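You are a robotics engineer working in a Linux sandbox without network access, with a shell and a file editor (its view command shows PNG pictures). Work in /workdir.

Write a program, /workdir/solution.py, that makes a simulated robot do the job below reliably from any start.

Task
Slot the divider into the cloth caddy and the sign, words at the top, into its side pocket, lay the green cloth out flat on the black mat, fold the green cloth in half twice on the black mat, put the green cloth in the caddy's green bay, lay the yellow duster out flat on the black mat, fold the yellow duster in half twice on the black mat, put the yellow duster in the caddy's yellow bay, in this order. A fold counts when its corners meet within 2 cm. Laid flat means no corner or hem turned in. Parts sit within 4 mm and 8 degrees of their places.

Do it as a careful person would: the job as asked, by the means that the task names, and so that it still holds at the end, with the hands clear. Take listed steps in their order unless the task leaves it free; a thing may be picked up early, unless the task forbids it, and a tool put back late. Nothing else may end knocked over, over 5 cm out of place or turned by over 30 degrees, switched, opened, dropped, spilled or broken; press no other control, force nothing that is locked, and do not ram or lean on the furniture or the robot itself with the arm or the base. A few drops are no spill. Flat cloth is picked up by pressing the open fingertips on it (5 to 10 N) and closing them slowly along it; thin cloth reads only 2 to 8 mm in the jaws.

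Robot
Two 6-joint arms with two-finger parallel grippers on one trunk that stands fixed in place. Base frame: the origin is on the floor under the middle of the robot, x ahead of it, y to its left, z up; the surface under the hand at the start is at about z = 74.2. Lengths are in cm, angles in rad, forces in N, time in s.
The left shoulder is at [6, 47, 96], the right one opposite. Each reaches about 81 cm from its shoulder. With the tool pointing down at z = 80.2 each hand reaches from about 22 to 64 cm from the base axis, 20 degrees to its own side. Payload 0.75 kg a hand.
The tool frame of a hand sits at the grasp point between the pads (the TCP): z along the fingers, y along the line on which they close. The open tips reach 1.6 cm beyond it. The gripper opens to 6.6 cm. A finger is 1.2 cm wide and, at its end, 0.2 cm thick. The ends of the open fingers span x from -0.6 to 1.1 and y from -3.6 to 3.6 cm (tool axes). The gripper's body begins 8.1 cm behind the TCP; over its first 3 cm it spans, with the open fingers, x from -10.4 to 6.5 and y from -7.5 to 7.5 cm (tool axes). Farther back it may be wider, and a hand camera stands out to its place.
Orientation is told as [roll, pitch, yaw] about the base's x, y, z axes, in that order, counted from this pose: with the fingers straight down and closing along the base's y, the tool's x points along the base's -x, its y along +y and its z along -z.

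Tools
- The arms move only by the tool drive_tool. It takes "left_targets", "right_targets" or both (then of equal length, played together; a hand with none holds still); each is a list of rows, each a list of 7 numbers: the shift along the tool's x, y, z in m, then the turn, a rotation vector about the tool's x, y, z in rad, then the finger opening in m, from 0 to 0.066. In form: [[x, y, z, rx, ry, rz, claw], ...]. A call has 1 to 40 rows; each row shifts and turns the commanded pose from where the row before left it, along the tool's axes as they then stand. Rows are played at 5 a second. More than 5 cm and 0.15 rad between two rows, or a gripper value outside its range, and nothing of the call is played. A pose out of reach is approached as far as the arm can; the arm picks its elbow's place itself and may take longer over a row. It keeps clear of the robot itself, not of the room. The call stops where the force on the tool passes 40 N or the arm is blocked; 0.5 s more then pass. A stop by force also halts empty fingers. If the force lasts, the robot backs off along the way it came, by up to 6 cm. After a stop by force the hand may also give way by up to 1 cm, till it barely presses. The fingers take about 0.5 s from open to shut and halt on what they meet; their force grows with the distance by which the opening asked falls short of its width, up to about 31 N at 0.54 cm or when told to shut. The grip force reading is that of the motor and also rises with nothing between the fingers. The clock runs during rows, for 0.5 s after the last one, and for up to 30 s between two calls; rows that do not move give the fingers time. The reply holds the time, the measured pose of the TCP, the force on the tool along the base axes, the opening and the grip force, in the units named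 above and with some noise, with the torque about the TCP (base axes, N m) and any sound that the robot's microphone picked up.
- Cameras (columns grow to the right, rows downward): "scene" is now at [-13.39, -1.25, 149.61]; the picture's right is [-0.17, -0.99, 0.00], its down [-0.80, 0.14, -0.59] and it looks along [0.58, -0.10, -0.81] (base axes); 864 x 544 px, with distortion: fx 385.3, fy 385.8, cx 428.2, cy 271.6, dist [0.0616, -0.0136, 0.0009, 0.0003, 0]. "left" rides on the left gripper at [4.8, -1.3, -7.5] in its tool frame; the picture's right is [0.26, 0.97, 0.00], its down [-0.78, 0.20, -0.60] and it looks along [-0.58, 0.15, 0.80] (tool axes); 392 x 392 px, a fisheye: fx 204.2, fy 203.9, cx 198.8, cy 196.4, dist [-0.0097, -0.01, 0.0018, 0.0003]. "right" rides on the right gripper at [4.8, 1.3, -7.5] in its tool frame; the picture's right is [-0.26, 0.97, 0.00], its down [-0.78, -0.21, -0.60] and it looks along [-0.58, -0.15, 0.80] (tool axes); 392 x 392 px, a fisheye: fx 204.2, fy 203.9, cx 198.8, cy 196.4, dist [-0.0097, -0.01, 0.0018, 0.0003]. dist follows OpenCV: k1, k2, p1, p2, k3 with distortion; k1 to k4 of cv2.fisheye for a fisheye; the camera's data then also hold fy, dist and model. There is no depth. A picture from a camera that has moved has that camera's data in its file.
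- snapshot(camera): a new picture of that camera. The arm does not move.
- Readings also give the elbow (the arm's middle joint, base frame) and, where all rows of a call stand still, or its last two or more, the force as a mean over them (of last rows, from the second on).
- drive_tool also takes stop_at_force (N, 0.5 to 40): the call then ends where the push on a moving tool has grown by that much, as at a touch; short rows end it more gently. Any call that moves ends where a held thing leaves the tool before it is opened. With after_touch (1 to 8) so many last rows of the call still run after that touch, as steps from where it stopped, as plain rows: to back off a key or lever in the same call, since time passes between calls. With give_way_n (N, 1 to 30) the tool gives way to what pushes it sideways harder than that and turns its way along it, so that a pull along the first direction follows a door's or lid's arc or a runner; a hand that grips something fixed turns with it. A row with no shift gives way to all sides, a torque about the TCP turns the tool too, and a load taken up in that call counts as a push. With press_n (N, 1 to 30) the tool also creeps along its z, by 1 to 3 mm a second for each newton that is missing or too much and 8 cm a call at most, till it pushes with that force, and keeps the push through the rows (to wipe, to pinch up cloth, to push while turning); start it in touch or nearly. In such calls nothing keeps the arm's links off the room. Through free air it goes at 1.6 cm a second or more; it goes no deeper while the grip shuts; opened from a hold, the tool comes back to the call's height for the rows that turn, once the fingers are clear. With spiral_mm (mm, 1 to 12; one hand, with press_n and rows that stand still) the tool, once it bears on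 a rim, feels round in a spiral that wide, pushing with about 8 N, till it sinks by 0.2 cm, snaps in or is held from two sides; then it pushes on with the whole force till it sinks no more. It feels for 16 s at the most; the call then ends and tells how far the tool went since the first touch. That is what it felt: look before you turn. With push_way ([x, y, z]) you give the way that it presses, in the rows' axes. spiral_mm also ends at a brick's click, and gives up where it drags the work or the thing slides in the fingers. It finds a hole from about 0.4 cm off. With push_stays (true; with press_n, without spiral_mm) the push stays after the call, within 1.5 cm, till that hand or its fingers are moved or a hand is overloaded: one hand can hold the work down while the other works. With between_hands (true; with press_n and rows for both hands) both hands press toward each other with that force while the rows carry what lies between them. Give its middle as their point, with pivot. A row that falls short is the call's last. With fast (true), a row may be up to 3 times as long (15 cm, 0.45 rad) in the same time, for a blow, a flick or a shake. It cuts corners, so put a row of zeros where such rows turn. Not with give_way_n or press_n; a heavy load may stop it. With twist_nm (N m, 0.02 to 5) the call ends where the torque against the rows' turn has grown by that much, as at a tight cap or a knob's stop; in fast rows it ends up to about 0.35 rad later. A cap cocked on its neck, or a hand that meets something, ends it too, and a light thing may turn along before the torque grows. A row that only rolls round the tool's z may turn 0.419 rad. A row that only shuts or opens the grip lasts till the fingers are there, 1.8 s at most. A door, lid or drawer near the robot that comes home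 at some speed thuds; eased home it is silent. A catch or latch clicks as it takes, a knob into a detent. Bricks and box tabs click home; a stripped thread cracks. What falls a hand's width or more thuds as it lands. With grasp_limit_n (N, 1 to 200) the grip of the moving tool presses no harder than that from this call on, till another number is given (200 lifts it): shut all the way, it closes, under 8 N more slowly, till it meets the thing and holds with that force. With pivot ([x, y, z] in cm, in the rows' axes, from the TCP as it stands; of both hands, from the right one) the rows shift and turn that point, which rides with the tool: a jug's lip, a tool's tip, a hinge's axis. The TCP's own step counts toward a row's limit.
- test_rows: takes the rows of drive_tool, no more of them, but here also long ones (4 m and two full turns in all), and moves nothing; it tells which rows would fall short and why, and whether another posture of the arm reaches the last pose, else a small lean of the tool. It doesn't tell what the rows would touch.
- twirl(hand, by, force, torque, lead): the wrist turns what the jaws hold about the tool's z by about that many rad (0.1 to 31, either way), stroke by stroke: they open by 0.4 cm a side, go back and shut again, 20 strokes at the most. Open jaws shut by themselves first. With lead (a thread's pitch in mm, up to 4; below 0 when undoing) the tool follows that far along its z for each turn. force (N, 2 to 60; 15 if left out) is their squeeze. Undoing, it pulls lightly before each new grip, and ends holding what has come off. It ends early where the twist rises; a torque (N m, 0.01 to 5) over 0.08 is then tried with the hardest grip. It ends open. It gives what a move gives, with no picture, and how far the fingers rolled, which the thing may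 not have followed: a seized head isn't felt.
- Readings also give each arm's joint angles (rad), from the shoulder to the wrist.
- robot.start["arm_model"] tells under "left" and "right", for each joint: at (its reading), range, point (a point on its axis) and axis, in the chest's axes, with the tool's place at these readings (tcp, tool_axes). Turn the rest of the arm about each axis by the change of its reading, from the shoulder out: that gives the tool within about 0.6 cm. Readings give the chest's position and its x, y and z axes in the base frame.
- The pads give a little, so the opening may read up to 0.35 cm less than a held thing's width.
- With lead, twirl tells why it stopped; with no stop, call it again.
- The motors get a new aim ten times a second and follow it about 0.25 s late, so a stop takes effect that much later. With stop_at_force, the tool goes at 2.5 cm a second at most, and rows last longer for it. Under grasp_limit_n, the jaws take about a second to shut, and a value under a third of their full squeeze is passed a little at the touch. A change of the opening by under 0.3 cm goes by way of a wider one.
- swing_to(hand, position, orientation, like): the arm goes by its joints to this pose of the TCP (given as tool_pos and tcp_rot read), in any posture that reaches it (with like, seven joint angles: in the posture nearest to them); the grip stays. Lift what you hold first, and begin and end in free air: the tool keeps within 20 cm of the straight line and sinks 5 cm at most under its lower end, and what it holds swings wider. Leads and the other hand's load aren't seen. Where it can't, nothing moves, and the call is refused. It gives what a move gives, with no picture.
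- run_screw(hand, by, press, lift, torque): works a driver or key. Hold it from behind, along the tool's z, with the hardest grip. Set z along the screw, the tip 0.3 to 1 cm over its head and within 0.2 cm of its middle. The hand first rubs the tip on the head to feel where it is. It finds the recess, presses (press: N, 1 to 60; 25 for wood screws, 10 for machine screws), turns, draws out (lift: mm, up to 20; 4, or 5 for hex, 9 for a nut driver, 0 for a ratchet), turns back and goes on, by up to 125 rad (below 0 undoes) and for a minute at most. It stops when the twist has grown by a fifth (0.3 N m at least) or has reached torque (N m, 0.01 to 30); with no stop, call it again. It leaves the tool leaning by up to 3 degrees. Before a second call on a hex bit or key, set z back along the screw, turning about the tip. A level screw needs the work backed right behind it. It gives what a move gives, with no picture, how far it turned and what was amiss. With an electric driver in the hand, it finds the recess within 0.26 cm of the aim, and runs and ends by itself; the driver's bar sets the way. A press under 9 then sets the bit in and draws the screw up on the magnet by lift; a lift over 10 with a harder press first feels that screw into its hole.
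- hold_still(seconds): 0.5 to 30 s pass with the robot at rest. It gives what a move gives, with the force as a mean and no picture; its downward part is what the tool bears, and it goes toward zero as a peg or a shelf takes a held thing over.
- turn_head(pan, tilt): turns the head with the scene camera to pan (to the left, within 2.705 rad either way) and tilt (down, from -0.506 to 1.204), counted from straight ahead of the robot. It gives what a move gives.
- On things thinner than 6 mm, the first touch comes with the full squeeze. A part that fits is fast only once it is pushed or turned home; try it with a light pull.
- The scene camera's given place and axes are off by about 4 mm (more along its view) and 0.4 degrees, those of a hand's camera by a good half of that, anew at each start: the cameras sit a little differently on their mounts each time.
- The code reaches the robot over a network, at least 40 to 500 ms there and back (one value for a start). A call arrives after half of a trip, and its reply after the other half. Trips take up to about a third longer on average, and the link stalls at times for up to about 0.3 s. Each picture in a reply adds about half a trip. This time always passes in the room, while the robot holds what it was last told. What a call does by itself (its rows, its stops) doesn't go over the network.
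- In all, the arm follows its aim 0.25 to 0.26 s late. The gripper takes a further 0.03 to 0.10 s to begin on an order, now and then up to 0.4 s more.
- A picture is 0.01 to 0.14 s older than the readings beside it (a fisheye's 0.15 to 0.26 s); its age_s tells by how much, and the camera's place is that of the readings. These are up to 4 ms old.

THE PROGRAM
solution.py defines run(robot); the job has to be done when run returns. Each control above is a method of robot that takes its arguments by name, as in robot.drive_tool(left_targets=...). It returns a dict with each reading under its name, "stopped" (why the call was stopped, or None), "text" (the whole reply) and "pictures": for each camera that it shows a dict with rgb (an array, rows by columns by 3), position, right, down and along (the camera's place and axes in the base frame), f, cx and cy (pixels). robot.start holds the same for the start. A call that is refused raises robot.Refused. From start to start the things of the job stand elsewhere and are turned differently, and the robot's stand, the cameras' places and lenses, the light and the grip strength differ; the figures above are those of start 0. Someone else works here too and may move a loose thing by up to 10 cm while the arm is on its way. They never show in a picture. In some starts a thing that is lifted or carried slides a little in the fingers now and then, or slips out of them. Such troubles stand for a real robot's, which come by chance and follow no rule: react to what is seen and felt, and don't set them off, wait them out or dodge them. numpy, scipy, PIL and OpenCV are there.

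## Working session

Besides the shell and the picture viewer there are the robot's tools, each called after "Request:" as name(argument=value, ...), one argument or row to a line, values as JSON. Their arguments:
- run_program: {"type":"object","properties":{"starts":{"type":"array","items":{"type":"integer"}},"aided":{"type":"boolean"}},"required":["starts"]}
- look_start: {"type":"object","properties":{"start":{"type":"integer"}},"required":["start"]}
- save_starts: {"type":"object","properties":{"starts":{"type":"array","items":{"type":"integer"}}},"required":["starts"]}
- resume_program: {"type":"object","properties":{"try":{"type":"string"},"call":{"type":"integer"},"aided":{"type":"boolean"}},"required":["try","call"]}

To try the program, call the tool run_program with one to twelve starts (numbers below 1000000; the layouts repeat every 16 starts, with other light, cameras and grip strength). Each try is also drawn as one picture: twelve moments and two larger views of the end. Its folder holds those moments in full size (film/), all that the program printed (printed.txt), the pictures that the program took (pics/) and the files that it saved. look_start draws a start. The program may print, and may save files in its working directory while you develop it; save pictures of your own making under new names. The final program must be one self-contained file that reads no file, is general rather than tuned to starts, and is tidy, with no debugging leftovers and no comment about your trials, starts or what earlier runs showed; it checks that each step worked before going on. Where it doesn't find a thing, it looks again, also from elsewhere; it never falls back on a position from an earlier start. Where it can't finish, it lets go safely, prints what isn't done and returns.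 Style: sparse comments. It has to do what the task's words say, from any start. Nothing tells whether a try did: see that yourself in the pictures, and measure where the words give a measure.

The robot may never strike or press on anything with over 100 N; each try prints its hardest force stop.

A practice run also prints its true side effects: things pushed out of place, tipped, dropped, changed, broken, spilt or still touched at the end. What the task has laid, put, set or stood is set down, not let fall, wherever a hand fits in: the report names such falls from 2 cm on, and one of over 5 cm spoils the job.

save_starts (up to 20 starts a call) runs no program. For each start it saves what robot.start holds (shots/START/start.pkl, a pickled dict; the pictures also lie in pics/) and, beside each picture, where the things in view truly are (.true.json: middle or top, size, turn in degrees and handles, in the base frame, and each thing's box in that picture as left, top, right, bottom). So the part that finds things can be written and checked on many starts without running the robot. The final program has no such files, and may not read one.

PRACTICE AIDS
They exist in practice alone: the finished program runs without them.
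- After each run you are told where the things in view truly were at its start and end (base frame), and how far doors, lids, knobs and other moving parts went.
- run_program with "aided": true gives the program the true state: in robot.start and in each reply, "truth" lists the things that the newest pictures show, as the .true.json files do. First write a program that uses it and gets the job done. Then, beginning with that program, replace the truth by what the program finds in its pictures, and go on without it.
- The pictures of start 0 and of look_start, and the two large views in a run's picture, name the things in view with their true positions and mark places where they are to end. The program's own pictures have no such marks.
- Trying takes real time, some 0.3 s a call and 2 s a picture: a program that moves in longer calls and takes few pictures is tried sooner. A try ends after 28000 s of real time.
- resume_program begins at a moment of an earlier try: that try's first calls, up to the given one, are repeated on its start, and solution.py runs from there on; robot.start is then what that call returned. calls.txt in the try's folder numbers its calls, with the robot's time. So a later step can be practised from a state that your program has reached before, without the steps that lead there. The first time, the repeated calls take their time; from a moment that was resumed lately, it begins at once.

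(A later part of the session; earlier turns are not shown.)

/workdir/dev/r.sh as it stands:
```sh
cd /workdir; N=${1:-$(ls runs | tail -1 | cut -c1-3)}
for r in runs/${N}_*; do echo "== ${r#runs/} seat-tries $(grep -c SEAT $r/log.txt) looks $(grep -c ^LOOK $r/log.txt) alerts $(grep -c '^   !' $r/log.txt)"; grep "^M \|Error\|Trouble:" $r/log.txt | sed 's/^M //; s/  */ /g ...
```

Request:
run_program(
  starts=[74,75,76,77,78,79,80,81,82,83,84,85],
  aided=true,
)

```text
start 74: the program ran to its end; ended at 479 s after 253 calls; force stops 0; side effects: none; picture: runs/050_start74/film.png
truly, at the start (base frame, cm): red divider middle [53.1, -14.4, 76.7], turned -117.0 degrees; white sign middle [37.4, -13.2, 77.7], turned -107.0 degrees; green cloth middle [35.9, 27.9, 77.1], its own corners [[40.4, 35.6, 74.7], [33.0, 29.7, 74.3], [29.6, 21.7, 74.5], [40.9, 36.6, 77.8]], 19% lying open; black mat top [47.7, -6.5, 74.2], turned -90.0 degrees; caddy's green bay top [38.4, -36.0, 74.4], turned -90.0 degrees; yellow duster middle [56.7, 24.0, 75.5], its own corners [[58.2, 31.0, 74.1], [60.7, 20.0, 74.1], [59.5, 19.0, 77.2], [52.7, 35.1, 74.2]], 31% lying open; caddy's yellow bay top [57.6, -36.0, 74.4], turned -90.0 degrees; cloth caddy middle [48.0, -37.0, 76.0], turned -90.0 degrees
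truly, at the end (base frame, cm): red divider middle [48.1, -35.9, 76.9], turned -90.0 degrees; white sign middle [48.1, -46.3, 77.9], turned -180.0 degrees; green cloth middle [36.0, -36.6, 75.7], its own corners [[42.6, -30.0, 74.9], [42.0, -28.5, 75.8], [40.5, -29.4, 75.8], [41.2, -29.7, 77.5]], 26% lying open; black mat top [47.7, -6.5, 74.2], turned -90.0 degrees; caddy's green bay top [38.4, -36.0, 74.4], turned -90.0 degrees; yellow duster middle [56.7, 24.0, 75.5], its own corners [[58.2, 31.0, 74.1], [60.7, 20.0, 74.1], [59.5, 19.0, 77.2], [52.7, 35.1, 74.2]], 31% lying open; caddy's yellow bay top [57.6, -36.0, 74.4], turned -90.0 degrees; cloth caddy middle [48.0, -37.0, 76.0], turned -90.0 degrees

start 75: the program ran to its end; ended at 584 s after 280 calls; force stops 0; side effects: none; picture: runs/050_start75/film.png
truly, at the start (base frame, cm): red divider middle [44.3, -0.7, 76.7], turned -91.0 degrees; white sign middle [54.5, -16.9, 77.7], turned -75.0 degrees; green cloth middle [37.9, 28.5, 77.0], its own corners [[42.5, 36.0, 74.4], [34.8, 30.4, 74.3], [31.6, 21.8, 74.3], [40.4, 38.1, 77.6]], 18% lying open; caddy's green bay top [38.4, -36.0, 74.4], turned -90.0 degrees; yellow duster middle [56.7, 24.0, 75.5], its own corners [[58.2, 31.0, 74.1], [60.7, 19.9, 74.1], [59.5, 19.0, 77.2], [52.8, 35.1, 74.2]], 31% lying open; caddy's yellow bay top [57.6, -36.0, 74.4], turned -90.0 degrees
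truly, at the end (base frame, cm): red divider middle [48.0, -35.9, 76.9], turned -90.0 degrees; white sign middle [48.1, -46.3, 77.9], turned 180.0 degrees; green cloth middle [40.6, 36.8, 76.5], its own corners [[44.2, 44.7, 74.3], [37.3, 38.6, 74.3], [33.2, 28.6, 74.9], [43.2, 46.1, 76.5]], 22% lying open; black mat top [47.7, -6.5, 74.2], turned -90.0 degrees; caddy's green bay top [38.4, -36.0, 74.4], turned -90.0 degrees; yellow duster middle [39.7, -5.5, 74.4], its own corners [[53.0, -19.3, 74.6], [53.3, 7.6, 74.7], [26.3, 8.0, 75.6], [26.1, -18.9, 74.1]], 96% lying open; cloth caddy middle [48.0, -37.0, 76.0], turned -90.0 degrees
CRASH

start 76: the program ran to its end; ended at 502 s after 279 calls; force stops 0; side effects: none; picture: runs/050_start76/film.png
truly, at the start (base frame, cm): red divider middle [54.9, -1.1, 76.7], turned -95.0 degrees; white sign middle [53.3, -18.8, 77.7], turned -119.0 degrees; green cloth middle [38.3, 17.8, 76.9], its own corners [[44.6, 23.9, 74.6], [36.1, 20.5, 74.3], [30.8, 12.3, 74.5], [44.4, 26.4, 77.9]], 19% lying open; black mat top [47.7, -6.5, 74.2], turned -90.0 degrees; caddy's green bay top [38.4, -36.0, 74.4], turned -90.0 degrees; yellow duster middle [56.7, 24.0, 75.5], its own corners [[58.2, 31.0, 74.1], [60.7, 19.9, 74.1], [59.5, 19.0, 77.2], [52.8, 35.1, 74.2]], 31% lying open; caddy's yellow bay top [57.6, -36.0, 74.4], turned -90.0 degrees
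truly, at the end (base frame, cm): red divider middle [48.1, -35.9, 76.9], turned -90.0 degrees; white sign middle [48.1, -46.2, 77.9], turned 180.0 degrees; green cloth middle [36.5, -36.8, 75.8], its own corners [[39.7, -27.9, 76.4], [41.8, -29.8, 76.2], [40.9, -28.7, 74.7], [41.1, -28.3, 75.6]], 26% lying open; black mat top [47.7, -6.5, 74.2], turned -90.0 degrees; caddy's green bay top [38.4, -36.0, 74.4], turned -90.0 degrees; yellow duster middle [56.7, 24.0, 75.5], its own corners [[58.2, 31.0, 74.1], [60.7, 19.9, 74.1], [59.5, 19.0, 77.2], [52.8, 35.1, 74.2]], 31% lying open; caddy's yellow bay top [57.6, -36.0, 74.4], turned -90.0 degrees; cloth caddy middle [48.0, -37.0, 76.0], turned -90.0 degrees

start 77: the program ran to its end; ended at 522 s after 263 calls; force stops 0; side effects: none; picture: runs/050_start77/film.png
truly, at the start (base frame, cm): red divider middle [47.3, 8.9, 76.7], turned -74.0 degrees; white sign middle [39.6, -7.8, 77.7], turned -89.0 degrees; green cloth middle [35.8, 35.8, 76.9], its own corners [[39.2, 44.3, 74.5], [32.0, 37.4, 74.3], [30.4, 28.5, 74.3], [37.3, 45.7, 78.0]], 19% lying open; black mat top [47.7, 3.5, 74.2], turned -90.0 degrees; caddy's green bay top [38.4, -26.0, 74.4], turned -90.0 degrees; yellow duster middle [62.2, 33.0, 75.6], its own corners [[64.2, 41.1, 74.1], [66.0, 28.5, 74.1], [61.8, 31.9, 77.7], [58.2, 44.5, 74.1]], 33% lying open; caddy's yellow bay top [57.6, -26.0, 74.4], turned -90.0 degrees; cloth caddy middle [48.0, -27.0, 76.0], turned -90.0 degrees
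truly, at the end (base frame, cm): red divider middle [48.1, -26.0, 76.9], turned -90.0 degrees; white sign middle [48.1, -36.3, 77.9], turned -180.0 degrees; green cloth middle [34.6, 43.2, 76.7], its own corners [[36.1, 51.9, 74.4], [30.2, 44.0, 74.3], [31.6, 33.6, 74.5], [33.9, 53.3, 77.4]], 20% lying open; black mat top [47.7, 3.5, 74.2], turned -90.0 degrees; caddy's green bay top [38.4, -26.0, 74.4], turned -90.0 degrees; yellow duster middle [54.0, 2.5, 74.9], its own corners [[54.5, -13.6, 75.5], [55.7, -11.0, 74.9], [45.5, 11.5, 74.3], [47.0, 11.1, 74.3]], 35% lying open; caddy's yellow bay top [57.6, -26.0, 74.4], turned -90.0 degrees; cloth caddy middle [48.0, -27.0, 76.0], turned -90.0 degrees
CRASH

start 78: the program ran to its end; ended at 561 s after 300 calls; force stops 0; side effects: wipes green is still touched; picture: runs/050_start78/film.png
truly, at the start (base frame, cm): red divider middle [54.3, -2.1, 76.7], turned -76.0 degrees; white sign middle [47.5, -6.7, 77.7], turned -93.0 degrees; green cloth middle [37.2, 26.4, 76.9], its own corners [[41.3, 34.3, 74.6], [34.1, 28.4, 74.3], [31.5, 18.8, 74.3], [39.6, 36.3, 78.5]], 18% lying open; black mat top [47.7, -6.5, 74.2], turned -90.0 degrees; caddy's green bay top [38.4, -36.0, 74.4], turned -90.0 degrees; yellow duster middle [56.7, 24.0, 75.5], its own corners [[58.2, 31.0, 74.1], [60.7, 19.9, 74.1], [59.5, 19.0, 77.2], [52.8, 35.1, 74.2]], 31% lying open; caddy's yellow bay top [57.6, -36.0, 74.4], turned -90.0 degrees; cloth caddy middle [48.0, -37.0, 76.0], turned -90.0 degrees
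truly, at the end (base frame, cm): red divider middle [48.0, -36.1, 76.9], turned -90.0 degrees; white sign middle [48.0, -46.4, 77.9], turned 180.0 degrees; green cloth middle [50.0, -0.3, 75.0], its own corners [[43.9, 0.3, 74.6], [55.3, -19.8, 75.5], [35.4, -3.1, 75.0], [42.4, 11.4, 75.4]], 54% lying open; black mat top [47.7, -6.5, 74.2], turned -90.0 degrees; caddy's green bay top [38.4, -36.0, 74.4], turned -90.0 degrees; yellow duster middle [56.7, 24.0, 75.5], its own corners [[58.2, 31.0, 74.1], [60.7, 19.9, 74.1], [59.5, 19.0, 77.2], [52.8, 35.1, 74.2]], 31% lying open; caddy's yellow bay top [57.6, -36.0, 74.4], turned -90.0 degrees; cloth caddy middle [48.0, -37.0, 76.0], turned -90.0 degrees
CRASH

start 79: the program ran to its end; ended at 586 s after 288 calls; force stops 0; side effects: wipes yellow is still touched; picture: runs/050_start79/film.png
truly, at the start (base frame, cm): red divider middle [48.2, 9.0, 76.7], turned -80.0 degrees; white sign middle [39.5, -6.8, 77.7], turned -110.0 degrees; green cloth middle [35.1, 38.9, 77.0], its own corners [[40.8, 45.8, 74.4], [32.3, 41.6, 74.3], [28.6, 33.0, 74.3], [39.4, 47.9, 77.1]], 18% lying open; black mat top [47.7, 3.5, 74.2], turned -90.0 degrees; caddy's green bay top [38.4, -26.0, 74.4], turned -90.0 degrees; yellow duster middle [61.2, 33.9, 75.7], its own corners [[62.8, 41.0, 74.1], [65.8, 29.6, 74.1], [62.3, 34.1, 78.4], [55.6, 44.5, 74.1]], 29% lying open; caddy's yellow bay top [57.6, -26.0, 74.4], turned -90.0 degrees; cloth caddy middle [48.0, -27.0, 76.0], turned -90.0 degrees
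truly, at the end (base frame, cm): red divider middle [51.6, -28.2, 76.9], turned -94.0 degrees; white sign middle [50.9, -38.4, 77.9], turned 176.0 degrees; green cloth middle [48.2, 40.3, 75.5], its own corners [[38.0, 49.0, 74.3], [38.6, 38.4, 74.3], [48.3, 32.9, 75.3], [47.7, 51.4, 74.3]], 37% lying open; black mat top [47.7, 3.5, 74.2], turned -90.0 degrees; caddy's green bay top [42.1, -27.4, 74.4], turned -94.0 degrees; yellow duster middle [47.8, 3.1, 74.8], its own corners [[51.7, -16.1, 75.6], [40.2, 3.7, 76.3], [52.6, 23.0, 75.0], [35.9, 1.8, 76.3]], 41% lying open; caddy's yellow bay top [61.2, -28.8, 74.4], turned -94.0 degrees; cloth caddy middle [51.6, -29.1, 76.0], turned -94.0 degrees
CRASH

start 80: the program ran to its end; ended at 568 s after 313 calls; force stops 0; side effects: wipes green is still touched; picture: runs/050_start80/film.png
truly, at the start (base frame, cm): red divider middle [49.1, -4.4, 76.7], turned -99.0 degrees; white sign middle [39.9, -11.1, 77.7], turned -113.0 degrees; green cloth middle [36.3, 24.5, 76.8], its own corners [[39.5, 33.0, 74.5], [32.6, 26.1, 74.3], [31.8, 15.7, 74.4], [36.8, 34.6, 78.0]], 19% lying open; black mat top [47.7, -6.5, 74.2], turned -90.0 degrees; caddy's green bay top [38.4, -36.0, 74.4], turned -90.0 degrees; yellow duster middle [56.7, 24.0, 75.5], its own corners [[58.2, 31.0, 74.1], [60.7, 19.9, 74.1], [59.5, 19.0, 77.2], [52.8, 35.1, 74.2]], 31% lying open; caddy's yellow bay top [57.6, -36.0, 74.4], turned -90.0 degrees; cloth caddy middle [48.0, -37.0, 76.0], turned -90.0 degrees
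truly, at the end (base frame, cm): red divider middle [48.1, -35.9, 76.9], turned -90.0 degrees; white sign middle [48.0, -46.3, 77.9], turned -180.0 degrees; green cloth middle [39.1, 15.4, 75.1], its own corners [[33.9, 16.8, 74.3], [44.1, -3.3, 75.2], [33.7, 18.0, 74.6], [37.5, 34.2, 76.2]], 62% lying open; black mat top [47.7, -6.5, 74.2], turned -90.0 degrees; caddy's green bay top [38.4, -36.0, 74.4], turned -90.0 degrees; yellow duster middle [56.7, 24.0, 75.5], its own corners [[58.2, 31.0, 74.1], [60.7, 19.9, 74.1], [59.5, 19.0, 77.2], [52.8, 35.1, 74.2]], 31% lying open; caddy's yellow bay top [57.6, -36.0, 74.4], turned -90.0 degrees; cloth caddy middle [48.0, -37.0, 76.0], turned -90.0 degrees
CRASH

start 81: the program ran to its end; ended at 658 s after 300 calls; force stops 0; side effects: none; picture: runs/050_start81/film.png
truly, at the start (base frame, cm): red divider middle [52.1, -8.3, 76.7], turned -116.0 degrees; white sign middle [42.7, -10.6, 77.7], turned -76.0 degrees; green cloth middle [37.1, 18.4, 77.0], its own corners [[42.8, 25.4, 74.6], [33.9, 20.5, 74.3], [29.9, 11.3, 74.8], [40.1, 28.1, 79.7]], 20% lying open; black mat top [47.7, -6.5, 74.2], turned -90.0 degrees; caddy's green bay top [38.4, -36.0, 74.4], turned -90.0 degrees; yellow duster middle [56.7, 24.0, 75.5], its own corners [[58.2, 31.0, 74.1], [60.7, 19.9, 74.1], [59.5, 19.0, 77.2], [52.8, 35.1, 74.2]], 31% lying open; caddy's yellow bay top [57.6, -36.0, 74.4], turned -90.0 degrees
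truly, at the end (base frame, cm): red divider middle [48.0, -36.0, 76.9], turned -90.0 degrees; white sign middle [48.1, -46.3, 77.9], turned 180.0 degrees; green cloth middle [37.0, 27.6, 76.6], its own corners [[43.5, 33.3, 74.5], [34.3, 29.7, 74.3], [29.0, 20.9, 75.0], [40.0, 37.5, 77.8]], 21% lying open; black mat top [47.7, -6.5, 74.2], turned -90.0 degrees; caddy's green bay top [38.4, -36.0, 74.4], turned -90.0 degrees; yellow duster middle [45.7, -3.7, 74.4], its own corners [[58.7, -17.9, 75.4], [31.9, -16.7, 74.3], [33.5, 10.8, 74.3], [58.9, 7.7, 76.0]], 96% lying open; caddy's yellow bay top [57.6, -36.0, 74.4], turned -90.0 degrees; cloth caddy middle [48.0, -37.0, 76.0], turned -90.0 degrees
CRASH

start 82: the program ran to its end; ended at 763 s after 335 calls; force stops 0; side effects: none; picture: runs/050_start82/film.png
truly, at the start (base frame, cm): red divider middle [54.6, -0.7, 76.7], turned -90.0 degrees; white sign middle [50.0, 8.1, 77.7], turned -125.0 degrees; green cloth middle [38.3, 35.3, 77.0], its own corners [[44.4, 42.5, 74.8], [35.5, 38.1, 74.3], [31.3, 28.3, 74.3], [43.6, 43.6, 78.7]], 19% lying open; black mat top [47.7, 3.5, 74.2], turned -90.0 degrees; caddy's green bay top [38.4, -26.0, 74.4], turned -90.0 degrees; yellow duster middle [56.7, 34.0, 75.5], its own corners [[58.2, 41.0, 74.1], [60.7, 29.9, 74.1], [59.5, 29.0, 77.2], [52.8, 45.1, 74.2]], 31% lying open; caddy's yellow bay top [57.6, -26.0, 74.4], turned -90.0 degrees; cloth caddy middle [48.0, -27.0, 76.0], turned -90.0 degrees
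truly, at the end (base frame, cm): red divider middle [48.1, -26.1, 76.9], turned -90.0 degrees; white sign middle [48.0, -36.2, 77.9], turned -180.0 degrees; green cloth middle [43.1, 2.3, 74.5], its own corners [[29.4, -11.5, 74.6], [57.0, -11.4, 74.8], [56.7, 16.3, 74.5], [29.2, 15.7, 75.1]], 99% lying open; black mat top [47.7, 3.5, 74.2], turned -90.0 degrees; caddy's green bay top [38.4, -26.0, 74.4], turned -90.0 degrees; yellow duster middle [56.7, 34.0, 75.5], its own corners [[58.2, 41.0, 74.1], [60.7, 29.9, 74.1], [59.5, 29.0, 77.2], [52.8, 45.1, 74.2]], 31% lying open; caddy's yellow bay top [57.6, -26.0, 74.4], turned -90.0 degrees; cloth caddy middle [48.0, -27.0, 76.0], turned -90.0 degrees
CRASH

start 83: the program ran to its end; ended at 547 s after 291 calls; force stops 0; side effects: wipes green is still touched; wipes yellow is still touched; picture: runs/050_start83/film.png
truly, at the start (base frame, cm): red divider middle [53.5, 7.5, 76.7], turned -82.0 degrees; white sign middle [49.8, -9.1, 77.7], turned -130.0 degrees; green cloth middle [37.8, 29.4, 76.9], its own corners [[43.7, 36.2, 74.7], [35.7, 32.0, 74.3], [30.5, 24.0, 74.4], [43.9, 36.7, 76.0]], 19% lying open; black mat top [47.7, 3.5, 74.2], turned -90.0 degrees; caddy's green bay top [38.4, -26.0, 74.4], turned -90.0 degrees; yellow duster middle [56.7, 34.0, 75.5], its own corners [[58.2, 41.0, 74.1], [60.7, 30.0, 74.1], [59.5, 29.0, 77.2], [52.7, 45.1, 74.2]], 31% lying open; caddy's yellow bay top [57.6, -26.0, 74.4], turned -90.0 degrees; cloth caddy middle [48.0, -27.0, 76.0], turned -90.0 degrees
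truly, at the end (base frame, cm): red divider middle [48.1, -25.9, 76.9], turned -90.0 degrees; white sign middle [48.0, -36.2, 77.9], turned -180.0 degrees; green cloth middle [37.3, 41.4, 76.6], its own corners [[44.6, 46.5, 74.6], [36.0, 44.6, 74.3], [27.9, 37.1, 74.3], [44.8, 46.8, 75.4]], 20% lying open; black mat top [47.7, 3.5, 74.2], turned -90.0 degrees; caddy's green bay top [38.4, -26.0, 74.4], turned -90.0 degrees; yellow duster middle [37.5, 22.6, 75.2], its own corners [[36.6, 36.4, 77.1], [37.4, 11.0, 74.9], [29.2, 10.8, 74.3], [37.2, 35.4, 77.2]], 38% lying open; caddy's yellow bay top [57.6, -26.0, 74.4], turned -90.0 degrees; cloth caddy middle [48.0, -27.0, 76.0], turned -90.0 degrees
CRASH

start 84: the program ran to its end; ended at 638 s after 322 calls; force stops 0; side effects: none; picture: runs/050_start84/film.png
truly, at the start (base frame, cm): red divider middle [50.3, -5.5, 76.7], turned -102.0 degrees; white sign middle [47.7, -19.6, 77.7], turned -121.0 degrees; green cloth middle [38.2, 26.6, 76.8], its own corners [[44.0, 34.7, 75.1], [35.5, 30.0, 74.3], [30.8, 21.4, 74.3], [45.0, 33.8, 75.9]], 20% lying open; black mat top [47.7, -6.5, 74.2], turned -90.0 degrees; caddy's green bay top [38.4, -36.0, 74.4], turned -90.0 degrees; yellow duster middle [56.7, 24.0, 75.5], its own corners [[58.2, 31.0, 74.1], [60.7, 19.9, 74.1], [59.5, 19.0, 77.2], [52.8, 35.1, 74.2]], 31% lying open; caddy's yellow bay top [57.6, -36.0, 74.4], turned -90.0 degrees; cloth caddy middle [48.0, -37.0, 76.0], turned -90.0 degrees
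truly, at the end (base frame, cm): red divider middle [48.0, -36.1, 76.9], turned -90.0 degrees; white sign middle [48.0, -46.4, 77.9], turned -180.0 degrees; green cloth middle [46.9, -2.5, 74.5], its own corners [[32.1, -15.3, 74.5], [59.7, -16.8, 75.3], [61.9, 10.2, 74.5], [34.9, 12.3, 74.4]], 99% lying open; black mat top [47.7, -6.5, 74.2], turned -90.0 degrees; caddy's green bay top [38.4, -36.0, 74.4], turned -90.0 degrees; yellow duster middle [56.8, 24.0, 75.5], its own corners [[58.2, 31.0, 74.1], [60.7, 19.9, 74.1], [59.7, 19.1, 77.2], [52.7, 35.1, 74.2]], 31% lying open; caddy's yellow bay top [57.6, -36.0, 74.4], turned -90.0 degrees; cloth caddy middle [48.0, -37.0, 76.0], turned -90.0 degrees
CRASH

start 85: the program ran to its end; ended at 637 s after 308 calls; force stops 0; side effects: none; picture: runs/050_start85/film.png
truly, at the start (base frame, cm): red divider middle [43.9, -0.2, 76.7], turned -58.0 degrees; white sign middle [56.0, -16.7, 77.7], turned -87.0 degrees; green cloth middle [33.7, 26.4, 76.7], its own corners [[39.6, 34.0, 74.8], [31.0, 29.6, 74.3], [26.1, 21.7, 74.3], [40.2, 34.3, 76.1]], 20% lying open; black mat top [47.7, -6.5, 74.2], turned -90.0 degrees; caddy's green bay top [38.4, -36.0, 74.4], turned -90.0 degrees; yellow duster middle [59.9, 22.6, 75.5], its own corners [[60.9, 30.7, 74.1], [64.0, 18.6, 74.1], [60.6, 22.3, 78.0], [54.4, 32.9, 74.2]], 29% lying open; caddy's yellow bay top [57.6, -36.0, 74.4], turned -90.0 degrees
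truly, at the end (base frame, cm): red divider middle [48.0, -35.9, 76.9], turned -90.0 degrees; white sign middle [48.0, -46.3, 77.9], turned 180.0 degrees; green cloth middle [33.0, 32.2, 76.3], its own corners [[35.5, 41.0, 74.3], [28.9, 34.4, 74.3], [27.6, 25.2, 74.3], [35.9, 42.2, 74.9]], 22% lying open; black mat top [47.7, -6.5, 74.2], turned -90.0 degrees; caddy's green bay top [38.4, -36.0, 74.4], turned -90.0 degrees; yellow duster middle [42.9, -5.5, 74.5], its own corners [[30.2, 8.3, 74.3], [55.8, 6.4, 76.1], [55.6, -19.2, 74.3], [30.4, -18.1, 75.2]], 93% lying open; cloth caddy middle [48.0, -37.0, 76.0], turned -90.0 degrees
CRASH
```

```bash
cd /workdir; bash dev/r.sh 050 | cut -c1-160
```

```text
== 050_start74 seat-tries 2 looks 12 alerts 0
g flat0 137 t254 open 0.99 sides [26.8 27.5 27.9 27.7] z [0.7 0.3 0.3 1.3] box [28.2 28.5] at [-4.7 1.5]
 short [1.4 0.35 0.7 0.55]
g flat0 162 t309 open 0.99 sides [27.5 27.4 26.9 26.4] z [0.5 0.9 0.6 1.3] box [28.2 28.7] at [-2.4 1.]
 short [1.37 1.05 0.57 0.85]
g flat1 178 t340 open 0.98 sides [26.9 27.5 26.7 27.] z [0.6 0.9 0.8 1.4] box [28.6 28.8] at [-5. -1.6]
 short [0.71 1.61 0.41 1.37]
g f1 200 t376 WORST 1.7 [-0.6 -0.4 1.1] [-0.1 -0.2 1.7] box [15.2 28.3] at [-16.2 2.2]
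 lifted [0.6, 0.86]
 hung [0.4, 0.72]
g f2 220 t418 XY 3.3 3d 3.4 [-1.7 -1.2 0.5] [-1.8 -2.8 0.7] [-1. -1.7 2.6] box [15.9 16.] at [-16. 7.9]
g f2h 222 t421 XY 3.3 3d 3.4 [-1.7 -1.2 0.5] [-1.8 -2.8 0.7] [-1. -1.7 2.6] box [15.2 15.8] at [-16. 7.9]
 mishap 224 the cloth is not where it was seen
g f2 227 t431 XY 3.3 3d 3.4 [-1.7 -1.2 0.5] [-1.8 -2.8 0.7] [-1. -1.7 2.6] box [15.8 16.] at [-16. 7.9]
g f2h 229 t434 XY 3.3 3d 3.4 [-1.7 -1.2 0.5] [-1.8 -2.8 0.7] [-1. -1.7 2.6] box [15.1 15.8] at [-16. 7.9]
 mishap 231 the cloth is not where it was seen
g f2 234 t443 XY 3.3 3d 3.4 [-1.7 -1.2 0.5] [-1.8 -2.8 0.7] [-1. -1.7 2.6] box [15.8 16.] at [-16. 7.9]
g f2h 236 t447 XY 3.3 3d 3.4 [-1.7 -1.2 0.5] [-1.8 -2.8 0.7] [-1. -1.7 2.6] box [15.4 15.6] at [-16. 7.9]
g stow 251 t475 XY 2.2 3d 3.0 [-0.6 1.5 0.9] [-2.1 0.6 0.9] [-1.4 0.3 2.6] box [14.4 15.2] at [3.1 6.7]
DONE 475.8
g stow 253 t478 XY 2.2 3d 3.0 [-0.6 1.5 0.9] [-2.1 0.6 0.9] [-1.4 0.3 2.6] box None at [3.1 6.7]
== 050_start75 seat-tries 2 looks 14 alerts 0
y flat0 173 t352 open 0.97 sides [27.3 26.6 26. 26.6] z [0.4 0.1 1.3 0.1] box [27.8 27.9] at [-2.4 1.4]
 short [0.56 0.35 0.77 1.17]
y flat0 201 t418 open 0.99 sides [27.4 26.9 26. 26.7] z [0.1 0.5 1.3 0.1] box [28. 28.3] at [-2.1 2.2]
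 short [0.68 0.75 0.99 1.13]
y flat0 228 t478 open 0.95 sides [27. 26.4 25. 27.] z [0.5 0.8 1.3 0.1] box [27.9 27.9] at [-1.1 2.3]
 short [0.56 0.37 1.81 1.16]
y flat0 262 t550 open 0.95 sides [25.7 27.1 25.6 26.] z [0.4 0.7 1.7 0.1] box [27.3 27.7] at [-4.4 1.4]
 short [1.35 0.34 1.11 1.44]
<run_path>.Trouble: it is not folded and in its bay
== 050_start76 seat-tries 2 looks 12 alerts 2
 mishap 163 the cloth slipped
g flat0 170 t304 open 0.94 sides [27.7 27.3 26.8 24.9] z [0.3 0.1 0.4 0.5] box [27.8 28.1] at [-6.9 1.8]
 short [0.72 0.64 2.12 1.03]
g flat0 206 t371 open 1.00 sides [26.7 27.3 27.8 27.1] z [0.3 0.3 0.5 0.6] box [28.2 28.2] at [-1.5 2.4]
 short [0.61 0.36 1.17 0.6]
g flat1 215 t386 open 0.99 sides [27.2 27.3 27.5 27.3] z [0.3 0.3 0.5 0.6] box [28.1 28.9] at [0.4 4.6]
 short [0.67 1.09 0.48 0.94]
g f1 235 t421 WORST 1.2 [0.9 0.6 0.6] [-0.9 0.6 0.1] box [14.9 28.6] at [-16.7 2.2]
 lifted [0.78, 0.86]
 hung [0.73, 0.84]
g f2 259 t465 XY 2.2 3d 2.2 [-0.8 0.1 0.5] [0.9 1.2 1.3] [-0.7 -0.3 1.6] box [15. 15.3] at [-16.1 7.8]
g f2h 261 t468 XY 2.2 3d 2.2 [-0.8 0.1 0.5] [0.9 1.2 1.3] [-0.7 -0.3 1.6] box [14.9 15.6] at [-16.1 7.8]
g stow 277 t498 XY 2.8 3d 2.8 [0.2 0.4 0.9] [0.9 -1.1 1.5] [-1.2 0.8 1.7] box [15. 15.6] at [2.5 7.4]
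DONE 498.8
g stow 279 t502 XY 2.8 3d 2.8 [0.2 0.4 0.9] [0.9 -1.1 1.5] [-1.2 0.8 1.7] box None at [2.5 7.4]
== 050_start77 seat-tries 2 looks 14 alerts 0
y flat0 139 t255 open 0.96 sides [26.3 26.5 27.3 24.6] z [0.7 0.1 0.1 1.7] box [28. 28.1] at [-4.7 -1.7]
 short [0.96 0.6 2.09 0.8]
y flat1 148 t270 open 0.98 sides [26.7 26.8 27.3 25.4] z [1. 0.1 0.1 1.7] box [28. 28.1] at [-2.3 0.8]
 short [0.93 0.47 1.07 0.71]
y f1 171 t312 WORST 0.8 [0.2 0.3 0.3] [0.6 0.3 0.5] box [14.4 28.1] at [-16.2 0.6]
 THIN [0.31, 0.37]
 lifted [0.31, 0.37]
 hung [0.27, 0.37]
y f2 196 t369 XY 3.4 3d 3.4 [2. -2.8 0.1] [0.2 -2.2 0.4] [1.3 -1.6 0.4] box [14.8 15.5] at [-15.5 -5.]
y f2h 198 t373 XY 3.4 3d 3.4 [2. -2.8 0.1] [0.2 -2.2 0.4] [1.3 -1.6 0.4] box [15. 15.3] at [-15.5 -5.]
 mishap 198 the cloth is out of reach
y f2 201 t377 XY 3.4 3d 3.4 [2. -2.8 0.1] [0.2 -2.2 0.4] [1.3 -1.6 0.4] box [14.8 15.5] at [-15.5 -5.]
y f2h 203 t380 XY 3.4 3d 3.4 [2. -2.8 0.1] [0.2 -2.2 0.4] [1.3 -1.6 0.4] box [15. 15.2] at [-15.5 -5.]
 mishap 203 the cloth is out of reach
y f2 206 t385 XY 3.4 3d 3.4 [2. -2.8 0.1] [0.2 -2.2 0.4] [1.3 -1.6 0.4] box [14.8 15.5] at [-15.5 -5.]
y f2h 208 t388 XY 3.4 3d 3.4 [2. -2.8 0.1] [0.2 -2.2 0.4] [1.3 -1.6 0.4] box [15. 15.2] at [-15.5 -5.]
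 mishap 208 the cloth is out of reach
y f2 211 t392 XY 3.4 3d 3.4 [2. -2.8 0.1] [0.2 -2.2 0.4] [1.3 -1.6 0.4] box [14.8 15.5] at [-15.5 -5.]
 AGAIN
<run_path>.Trouble: it is not folded and in its bay
== 050_start78 seat-tries 2 looks 14 alerts 5
 mishap 132 the cloth slipped
g flat0 160 t285 open 0.99 sides [26.5 26.8 27.3 27.6] z [0.3 0.3 0.7 1.3] box [28.2 28.2] at [-4.7 1.8]
 short [0.97 0.3 0.37 1.36]
g flat0 189 t343 open 0.99 sides [26.7 27.6 27.3 26.7] z [0.3 0.3 0.5 1.6] box [28.1 28.4] at [-1.6 1.4]
 short [1. 0.35 0.5 0.88]
g f1 212 t381 WORST 0.6 [-0.2 0. 0.6] [-0.2 0.1 0.5] box [15.1 28.2] at [-17.1 1.5]
 lifted [0.7, 0.94]
 hung [0.63, 0.89]
g f2 237 t433 XY 4.6 3d 4.6 [1.4 0.6 0.3] [-1.2 -1. 0.3] [-1.4 -3.1 0.6] box [15.6 15.8] at [-17.3 6.8]
g f2h 239 t436 XY 4.6 3d 4.6 [1.4 0.6 0.3] [-1.2 -1. 0.3] [-1.4 -3.1 0.6] box [15.3 15.7] at [-17.3 6.8]
g stow 256 t467 XY 4.9 3d 5.1 [-3.2 2.9 0.3] [-3. 2.8 0.9] [-3.7 3.2 1.3] box [14.6 15.9] at [3.1 7.]
<run_path>.Trouble: it is not folded and in its bay
== 050_start79 seat-tries 2 looks 14 alerts 2
 mishap 138 the cloth slipped
 mishap 154 the cloth slipped
 mishap 200 the cloth slipped
<run_path>.Trouble: it is not folded and in its bay
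== 050_start80 seat-tries 2 looks 14 alerts 3
 mishap 131 the cloth slipped
g flat0 153 t243 open 0.98 sides [26.2 27.5 27.7 25.8] z [0.3 0.3 0.5 1.7] box [28.1 28.4] at [-2.4 2.5]
 short [0.74 0.45 1.29 0.7]
g flat1 163 t260 open 1.00 sides [27. 27.7 27.6 27.2] z [0.3 0.3 0.6 1.3] box [28.5 28.8] at [-1.3 3.6]
 short [0.84 1. 0.29 0.86]
g f1 186 t296 WORST 1.1 [-0.8 -0.1 0.8] [-0.5 0.1 0.6] box [14.9 28.3] at [-16.8 2.]
 lifted [0.67, 0.8]
 hung [0.54, 0.71]
g f2 208 t342 XY 3.5 3d 3.6 [-2.2 -2.1 1.] [0.1 -1.3 1.4] [0.6 0. 2.] box [14.6 16.8] at [-16.7 7.]
g f2h 210 t344 XY 3.5 3d 3.6 [-2.2 -2.1 1.] [0.1 -1.3 1.4] [0.6 0. 2.] box [15.2 16.2] at [-16.7 7.]
g stow 226 t373 XY 2.7 3d 4.2 [-1.3 -0.9 2.1] [0. -1.2 2.3] [-2.4 0. 3.4] box [13.4 14.9] at [-0.3 8.2]
<run_path>.Trouble: it is not folded and in its bay
== 050_start81 seat-tries 2 looks 14 alerts 2
y flat0 145 t310 open 0.95 sides [27.1 26.2 26.2 26.3] z [0.6 0.1 0.2 1.2] box [27.4 27.7] at [-4.5 1.4]
 short [1.6 0.32 0.42 0.44]
y flat0 176 t376 open 0.97 sides [26. 26.7 27.1 26.1] z [1.2 0.1 0.2 1.] box [27.7 28.] at [-1.6 2.6]
 short [0.64 0.39 1.25 0.78]
y flat0 204 t440 open 0.95 sides [26.7 25.1 25.6 23.9] z [1. 0.1 0.1 1.6] box [27.3 27.5] at [-4.2 1.5]
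 short [2. -0.09 0.41 1.9]
y flat0 235 t511 open 0.96 sides [25.5 26.4 27. 26.] z [1.4 0.1 0.1 1.4] box [27.8 28.] at [-1.7 1.9]
 short [0.84 0.22 1.53 1.25]
y flat0 270 t591 open 0.98 sides [26.3 24.7 26.5 25.9] z [1.3 0.1 0.2 1.5] box [27.7 27.9] at [-4.4 1.4]
 short [1.84 0.14 0.99 1.15]
<run_path>.Trouble: it is not folded and in its bay
== 050_start82 seat-tries 2 looks 14 alerts 1
g flat0 158 t341 open 1.00 sides [27.6 27. 27.5 27.8] z [0.7 0.9 0.4 0.6] box [28.3 28.8] at [-4.2 -1.2]
 short [0.9 0.51 0.49 0.74]
g f1 181 t387 WORST 1.2 [-0.4 -0.3 1.1] [-0.4 -0.3 0.8] box [14.6 28.2] at [-17.1 0.6]
 lifted [0.91, 0.84]
 hung [0.73, 0.8]
g f2 204 t437 XY 2.6 3d 2.8 [-1.4 1.2 0.9] [-0.6 2.5 1.2] [-0.2 1.4 2.2] box [15.8 16.1] at [-17. -4.6]
g f2h 206 t441 XY 2.6 3d 2.8 [-1.4 1.2 0.9] [-0.6 2.5 1.2] [-0.2 1.4 2.2] box [15.5 16.1] at [-17. -4.6]
g stow 223 t477 XY 3.1 3d 3.2 [-1. 1.2 0.9] [-1. -0.9 1.1] [-0.4 -1.8 1.8] box [15. 16.5] at [-8.3 3.5]
<run_path>.Trouble: it is not folded and in its bay
== 050_start83 seat-tries 2 looks 14 alerts 1
y flat0 205 t383 open 0.97 sides [26.3 26.9 26.8 24.2] z [1.1 0.1 1.6 0.6] box [27.5 27.7] at [-1.3 -1.2]
 short [0.89 1.29 1.1 1.5]
y flat1 226 t416 open 0.97 sides [27. 26.9 26.8 24.9] z [1.1 0.2 1.7 0.7] box [27.7 27.7] at [-4.4 2.4]
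 short [0.97 1.08 0.94 0.97]
y f1 243 t448 WORST 1.6 [0.7 0.6 1.3] [-0.2 0.5 0.5] box [14.2 28.2] at [-16.2 1.7]
 THIN [0.16, 0.31]
 lifted [0.16, 0.31]
 hung [0.16, 0.31]
y f2 266 t497 XY 1.4 3d 2.0 [1. -0.4 0.7] [-0.4 -0.3 1.3] [1. -0.1 1.7] box [14.2 15.1] at [-15.5 -3.8]
y f2h 268 t500 XY 1.4 3d 2.0 [1. -0.4 0.7] [-0.4 -0.3 1.3] [1. -0.1 1.7] box [14.4 15.4] at [-15.5 -3.8]
 mishap 268 the cloth is out of reach
y f2 271 t504 XY 1.4 3d 2.0 [1. -0.4 0.7] [-0.4 -0.3 1.3] [1. -0.1 1.7] box [14.2 15.] at [-15.5 -3.8]
y f2h 273 t507 XY 1.4 3d 2.0 [1. -0.4 0.7] [-0.4 -0.3 1.3] [1. -0.1 1.7] box [14.4 15.4] at [-15.5 -3.8]
 mishap 273 the cloth is out of reach
y f2 276 t511 XY 1.4 3d 2.0 [1. -0.4 0.7] [-0.4 -0.3 1.3] [1. -0.1 1.7] box [14.2 15.1] at [-15.5 -3.8]
y f2h 278 t514 XY 1.4 3d 2.0 [1. -0.4 0.7] [-0.4 -0.3 1.3] [1. -0.1 1.7] box [14.6 15.2] at [-15.5 -3.8]
 mishap 278 the cloth is out of reach
y f2 281 t518 XY 1.4 3d 2.0 [1. -0.4 0.7] [-0.4 -0.3 1.3] [1. -0.1 1.7] box [14.2 15.1] at [-15.5 -3.8]
 AGAIN
<run_path>.Trouble: it is not folded and in its bay
== 050_start84 seat-tries 2 looks 14 alerts 9
g flat0 146 t266 open 1.00 sides [27.5 27.5 27.2 27.3] z [0.5 0.3 0.8 1.] box [28.3 28.7] at [-4. 1.]
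 short [0.91 0.64 0.78 0.55]
g f1 173 t317 WORST 1.2 [-0.2 0.2 1.2] [-0.3 0.5 0.5] box [14.8 28.3] at [-16.7 2.4]
 mishap 192 the cloth slipped
g f2 201 t368 XY 25.0 3d 25.1 [-1.1 24.9 0.] [-0.3 0.5 0.5] [-1.3 25. 1.2] box [14.8 25.3] at [-16.8 2.1]
 AGAIN
g flat0 251 t487 open 1.00 sides [27.2 27.6 27.8 26.7] z [0.3 0.5 0.3 0.3] box [28.4 28.6] at [-4.7 1.9]
 short [1.23 0.26 1.01 0.86]
g flat0 288 t564 open 1.00 sides [27.7 27.3 27.1 26.9] z [0.3 1.1 0.3 0.3] box [28.1 28.7] at [-2.2 2.4]
 short [0.52 0.44 0.94 1.13]
g flat0 314 t622 open 1.00 sides [27.7 27.6 27.1 27.6] z [0.3 1.1 0.3 0.3] box [28.3 28.8] at [-2.4 2.6]
 short [0.86 -0.11 1.1 0.4]
<run_path>.Trouble: it is not folded and in its bay
== 050_start85 seat-tries 2 looks 14 alerts 2
y flat0 193 t381 open 0.93 sides [25.3 26.9 26.3 25.9] z [0.8 0.4 1.5 1.5] box [27.5 28.] at [-5.1 1.3]
 short [1.05 0.27 1.82 0.55]
<run_path>.Trouble: it is not folded and in its bay
```

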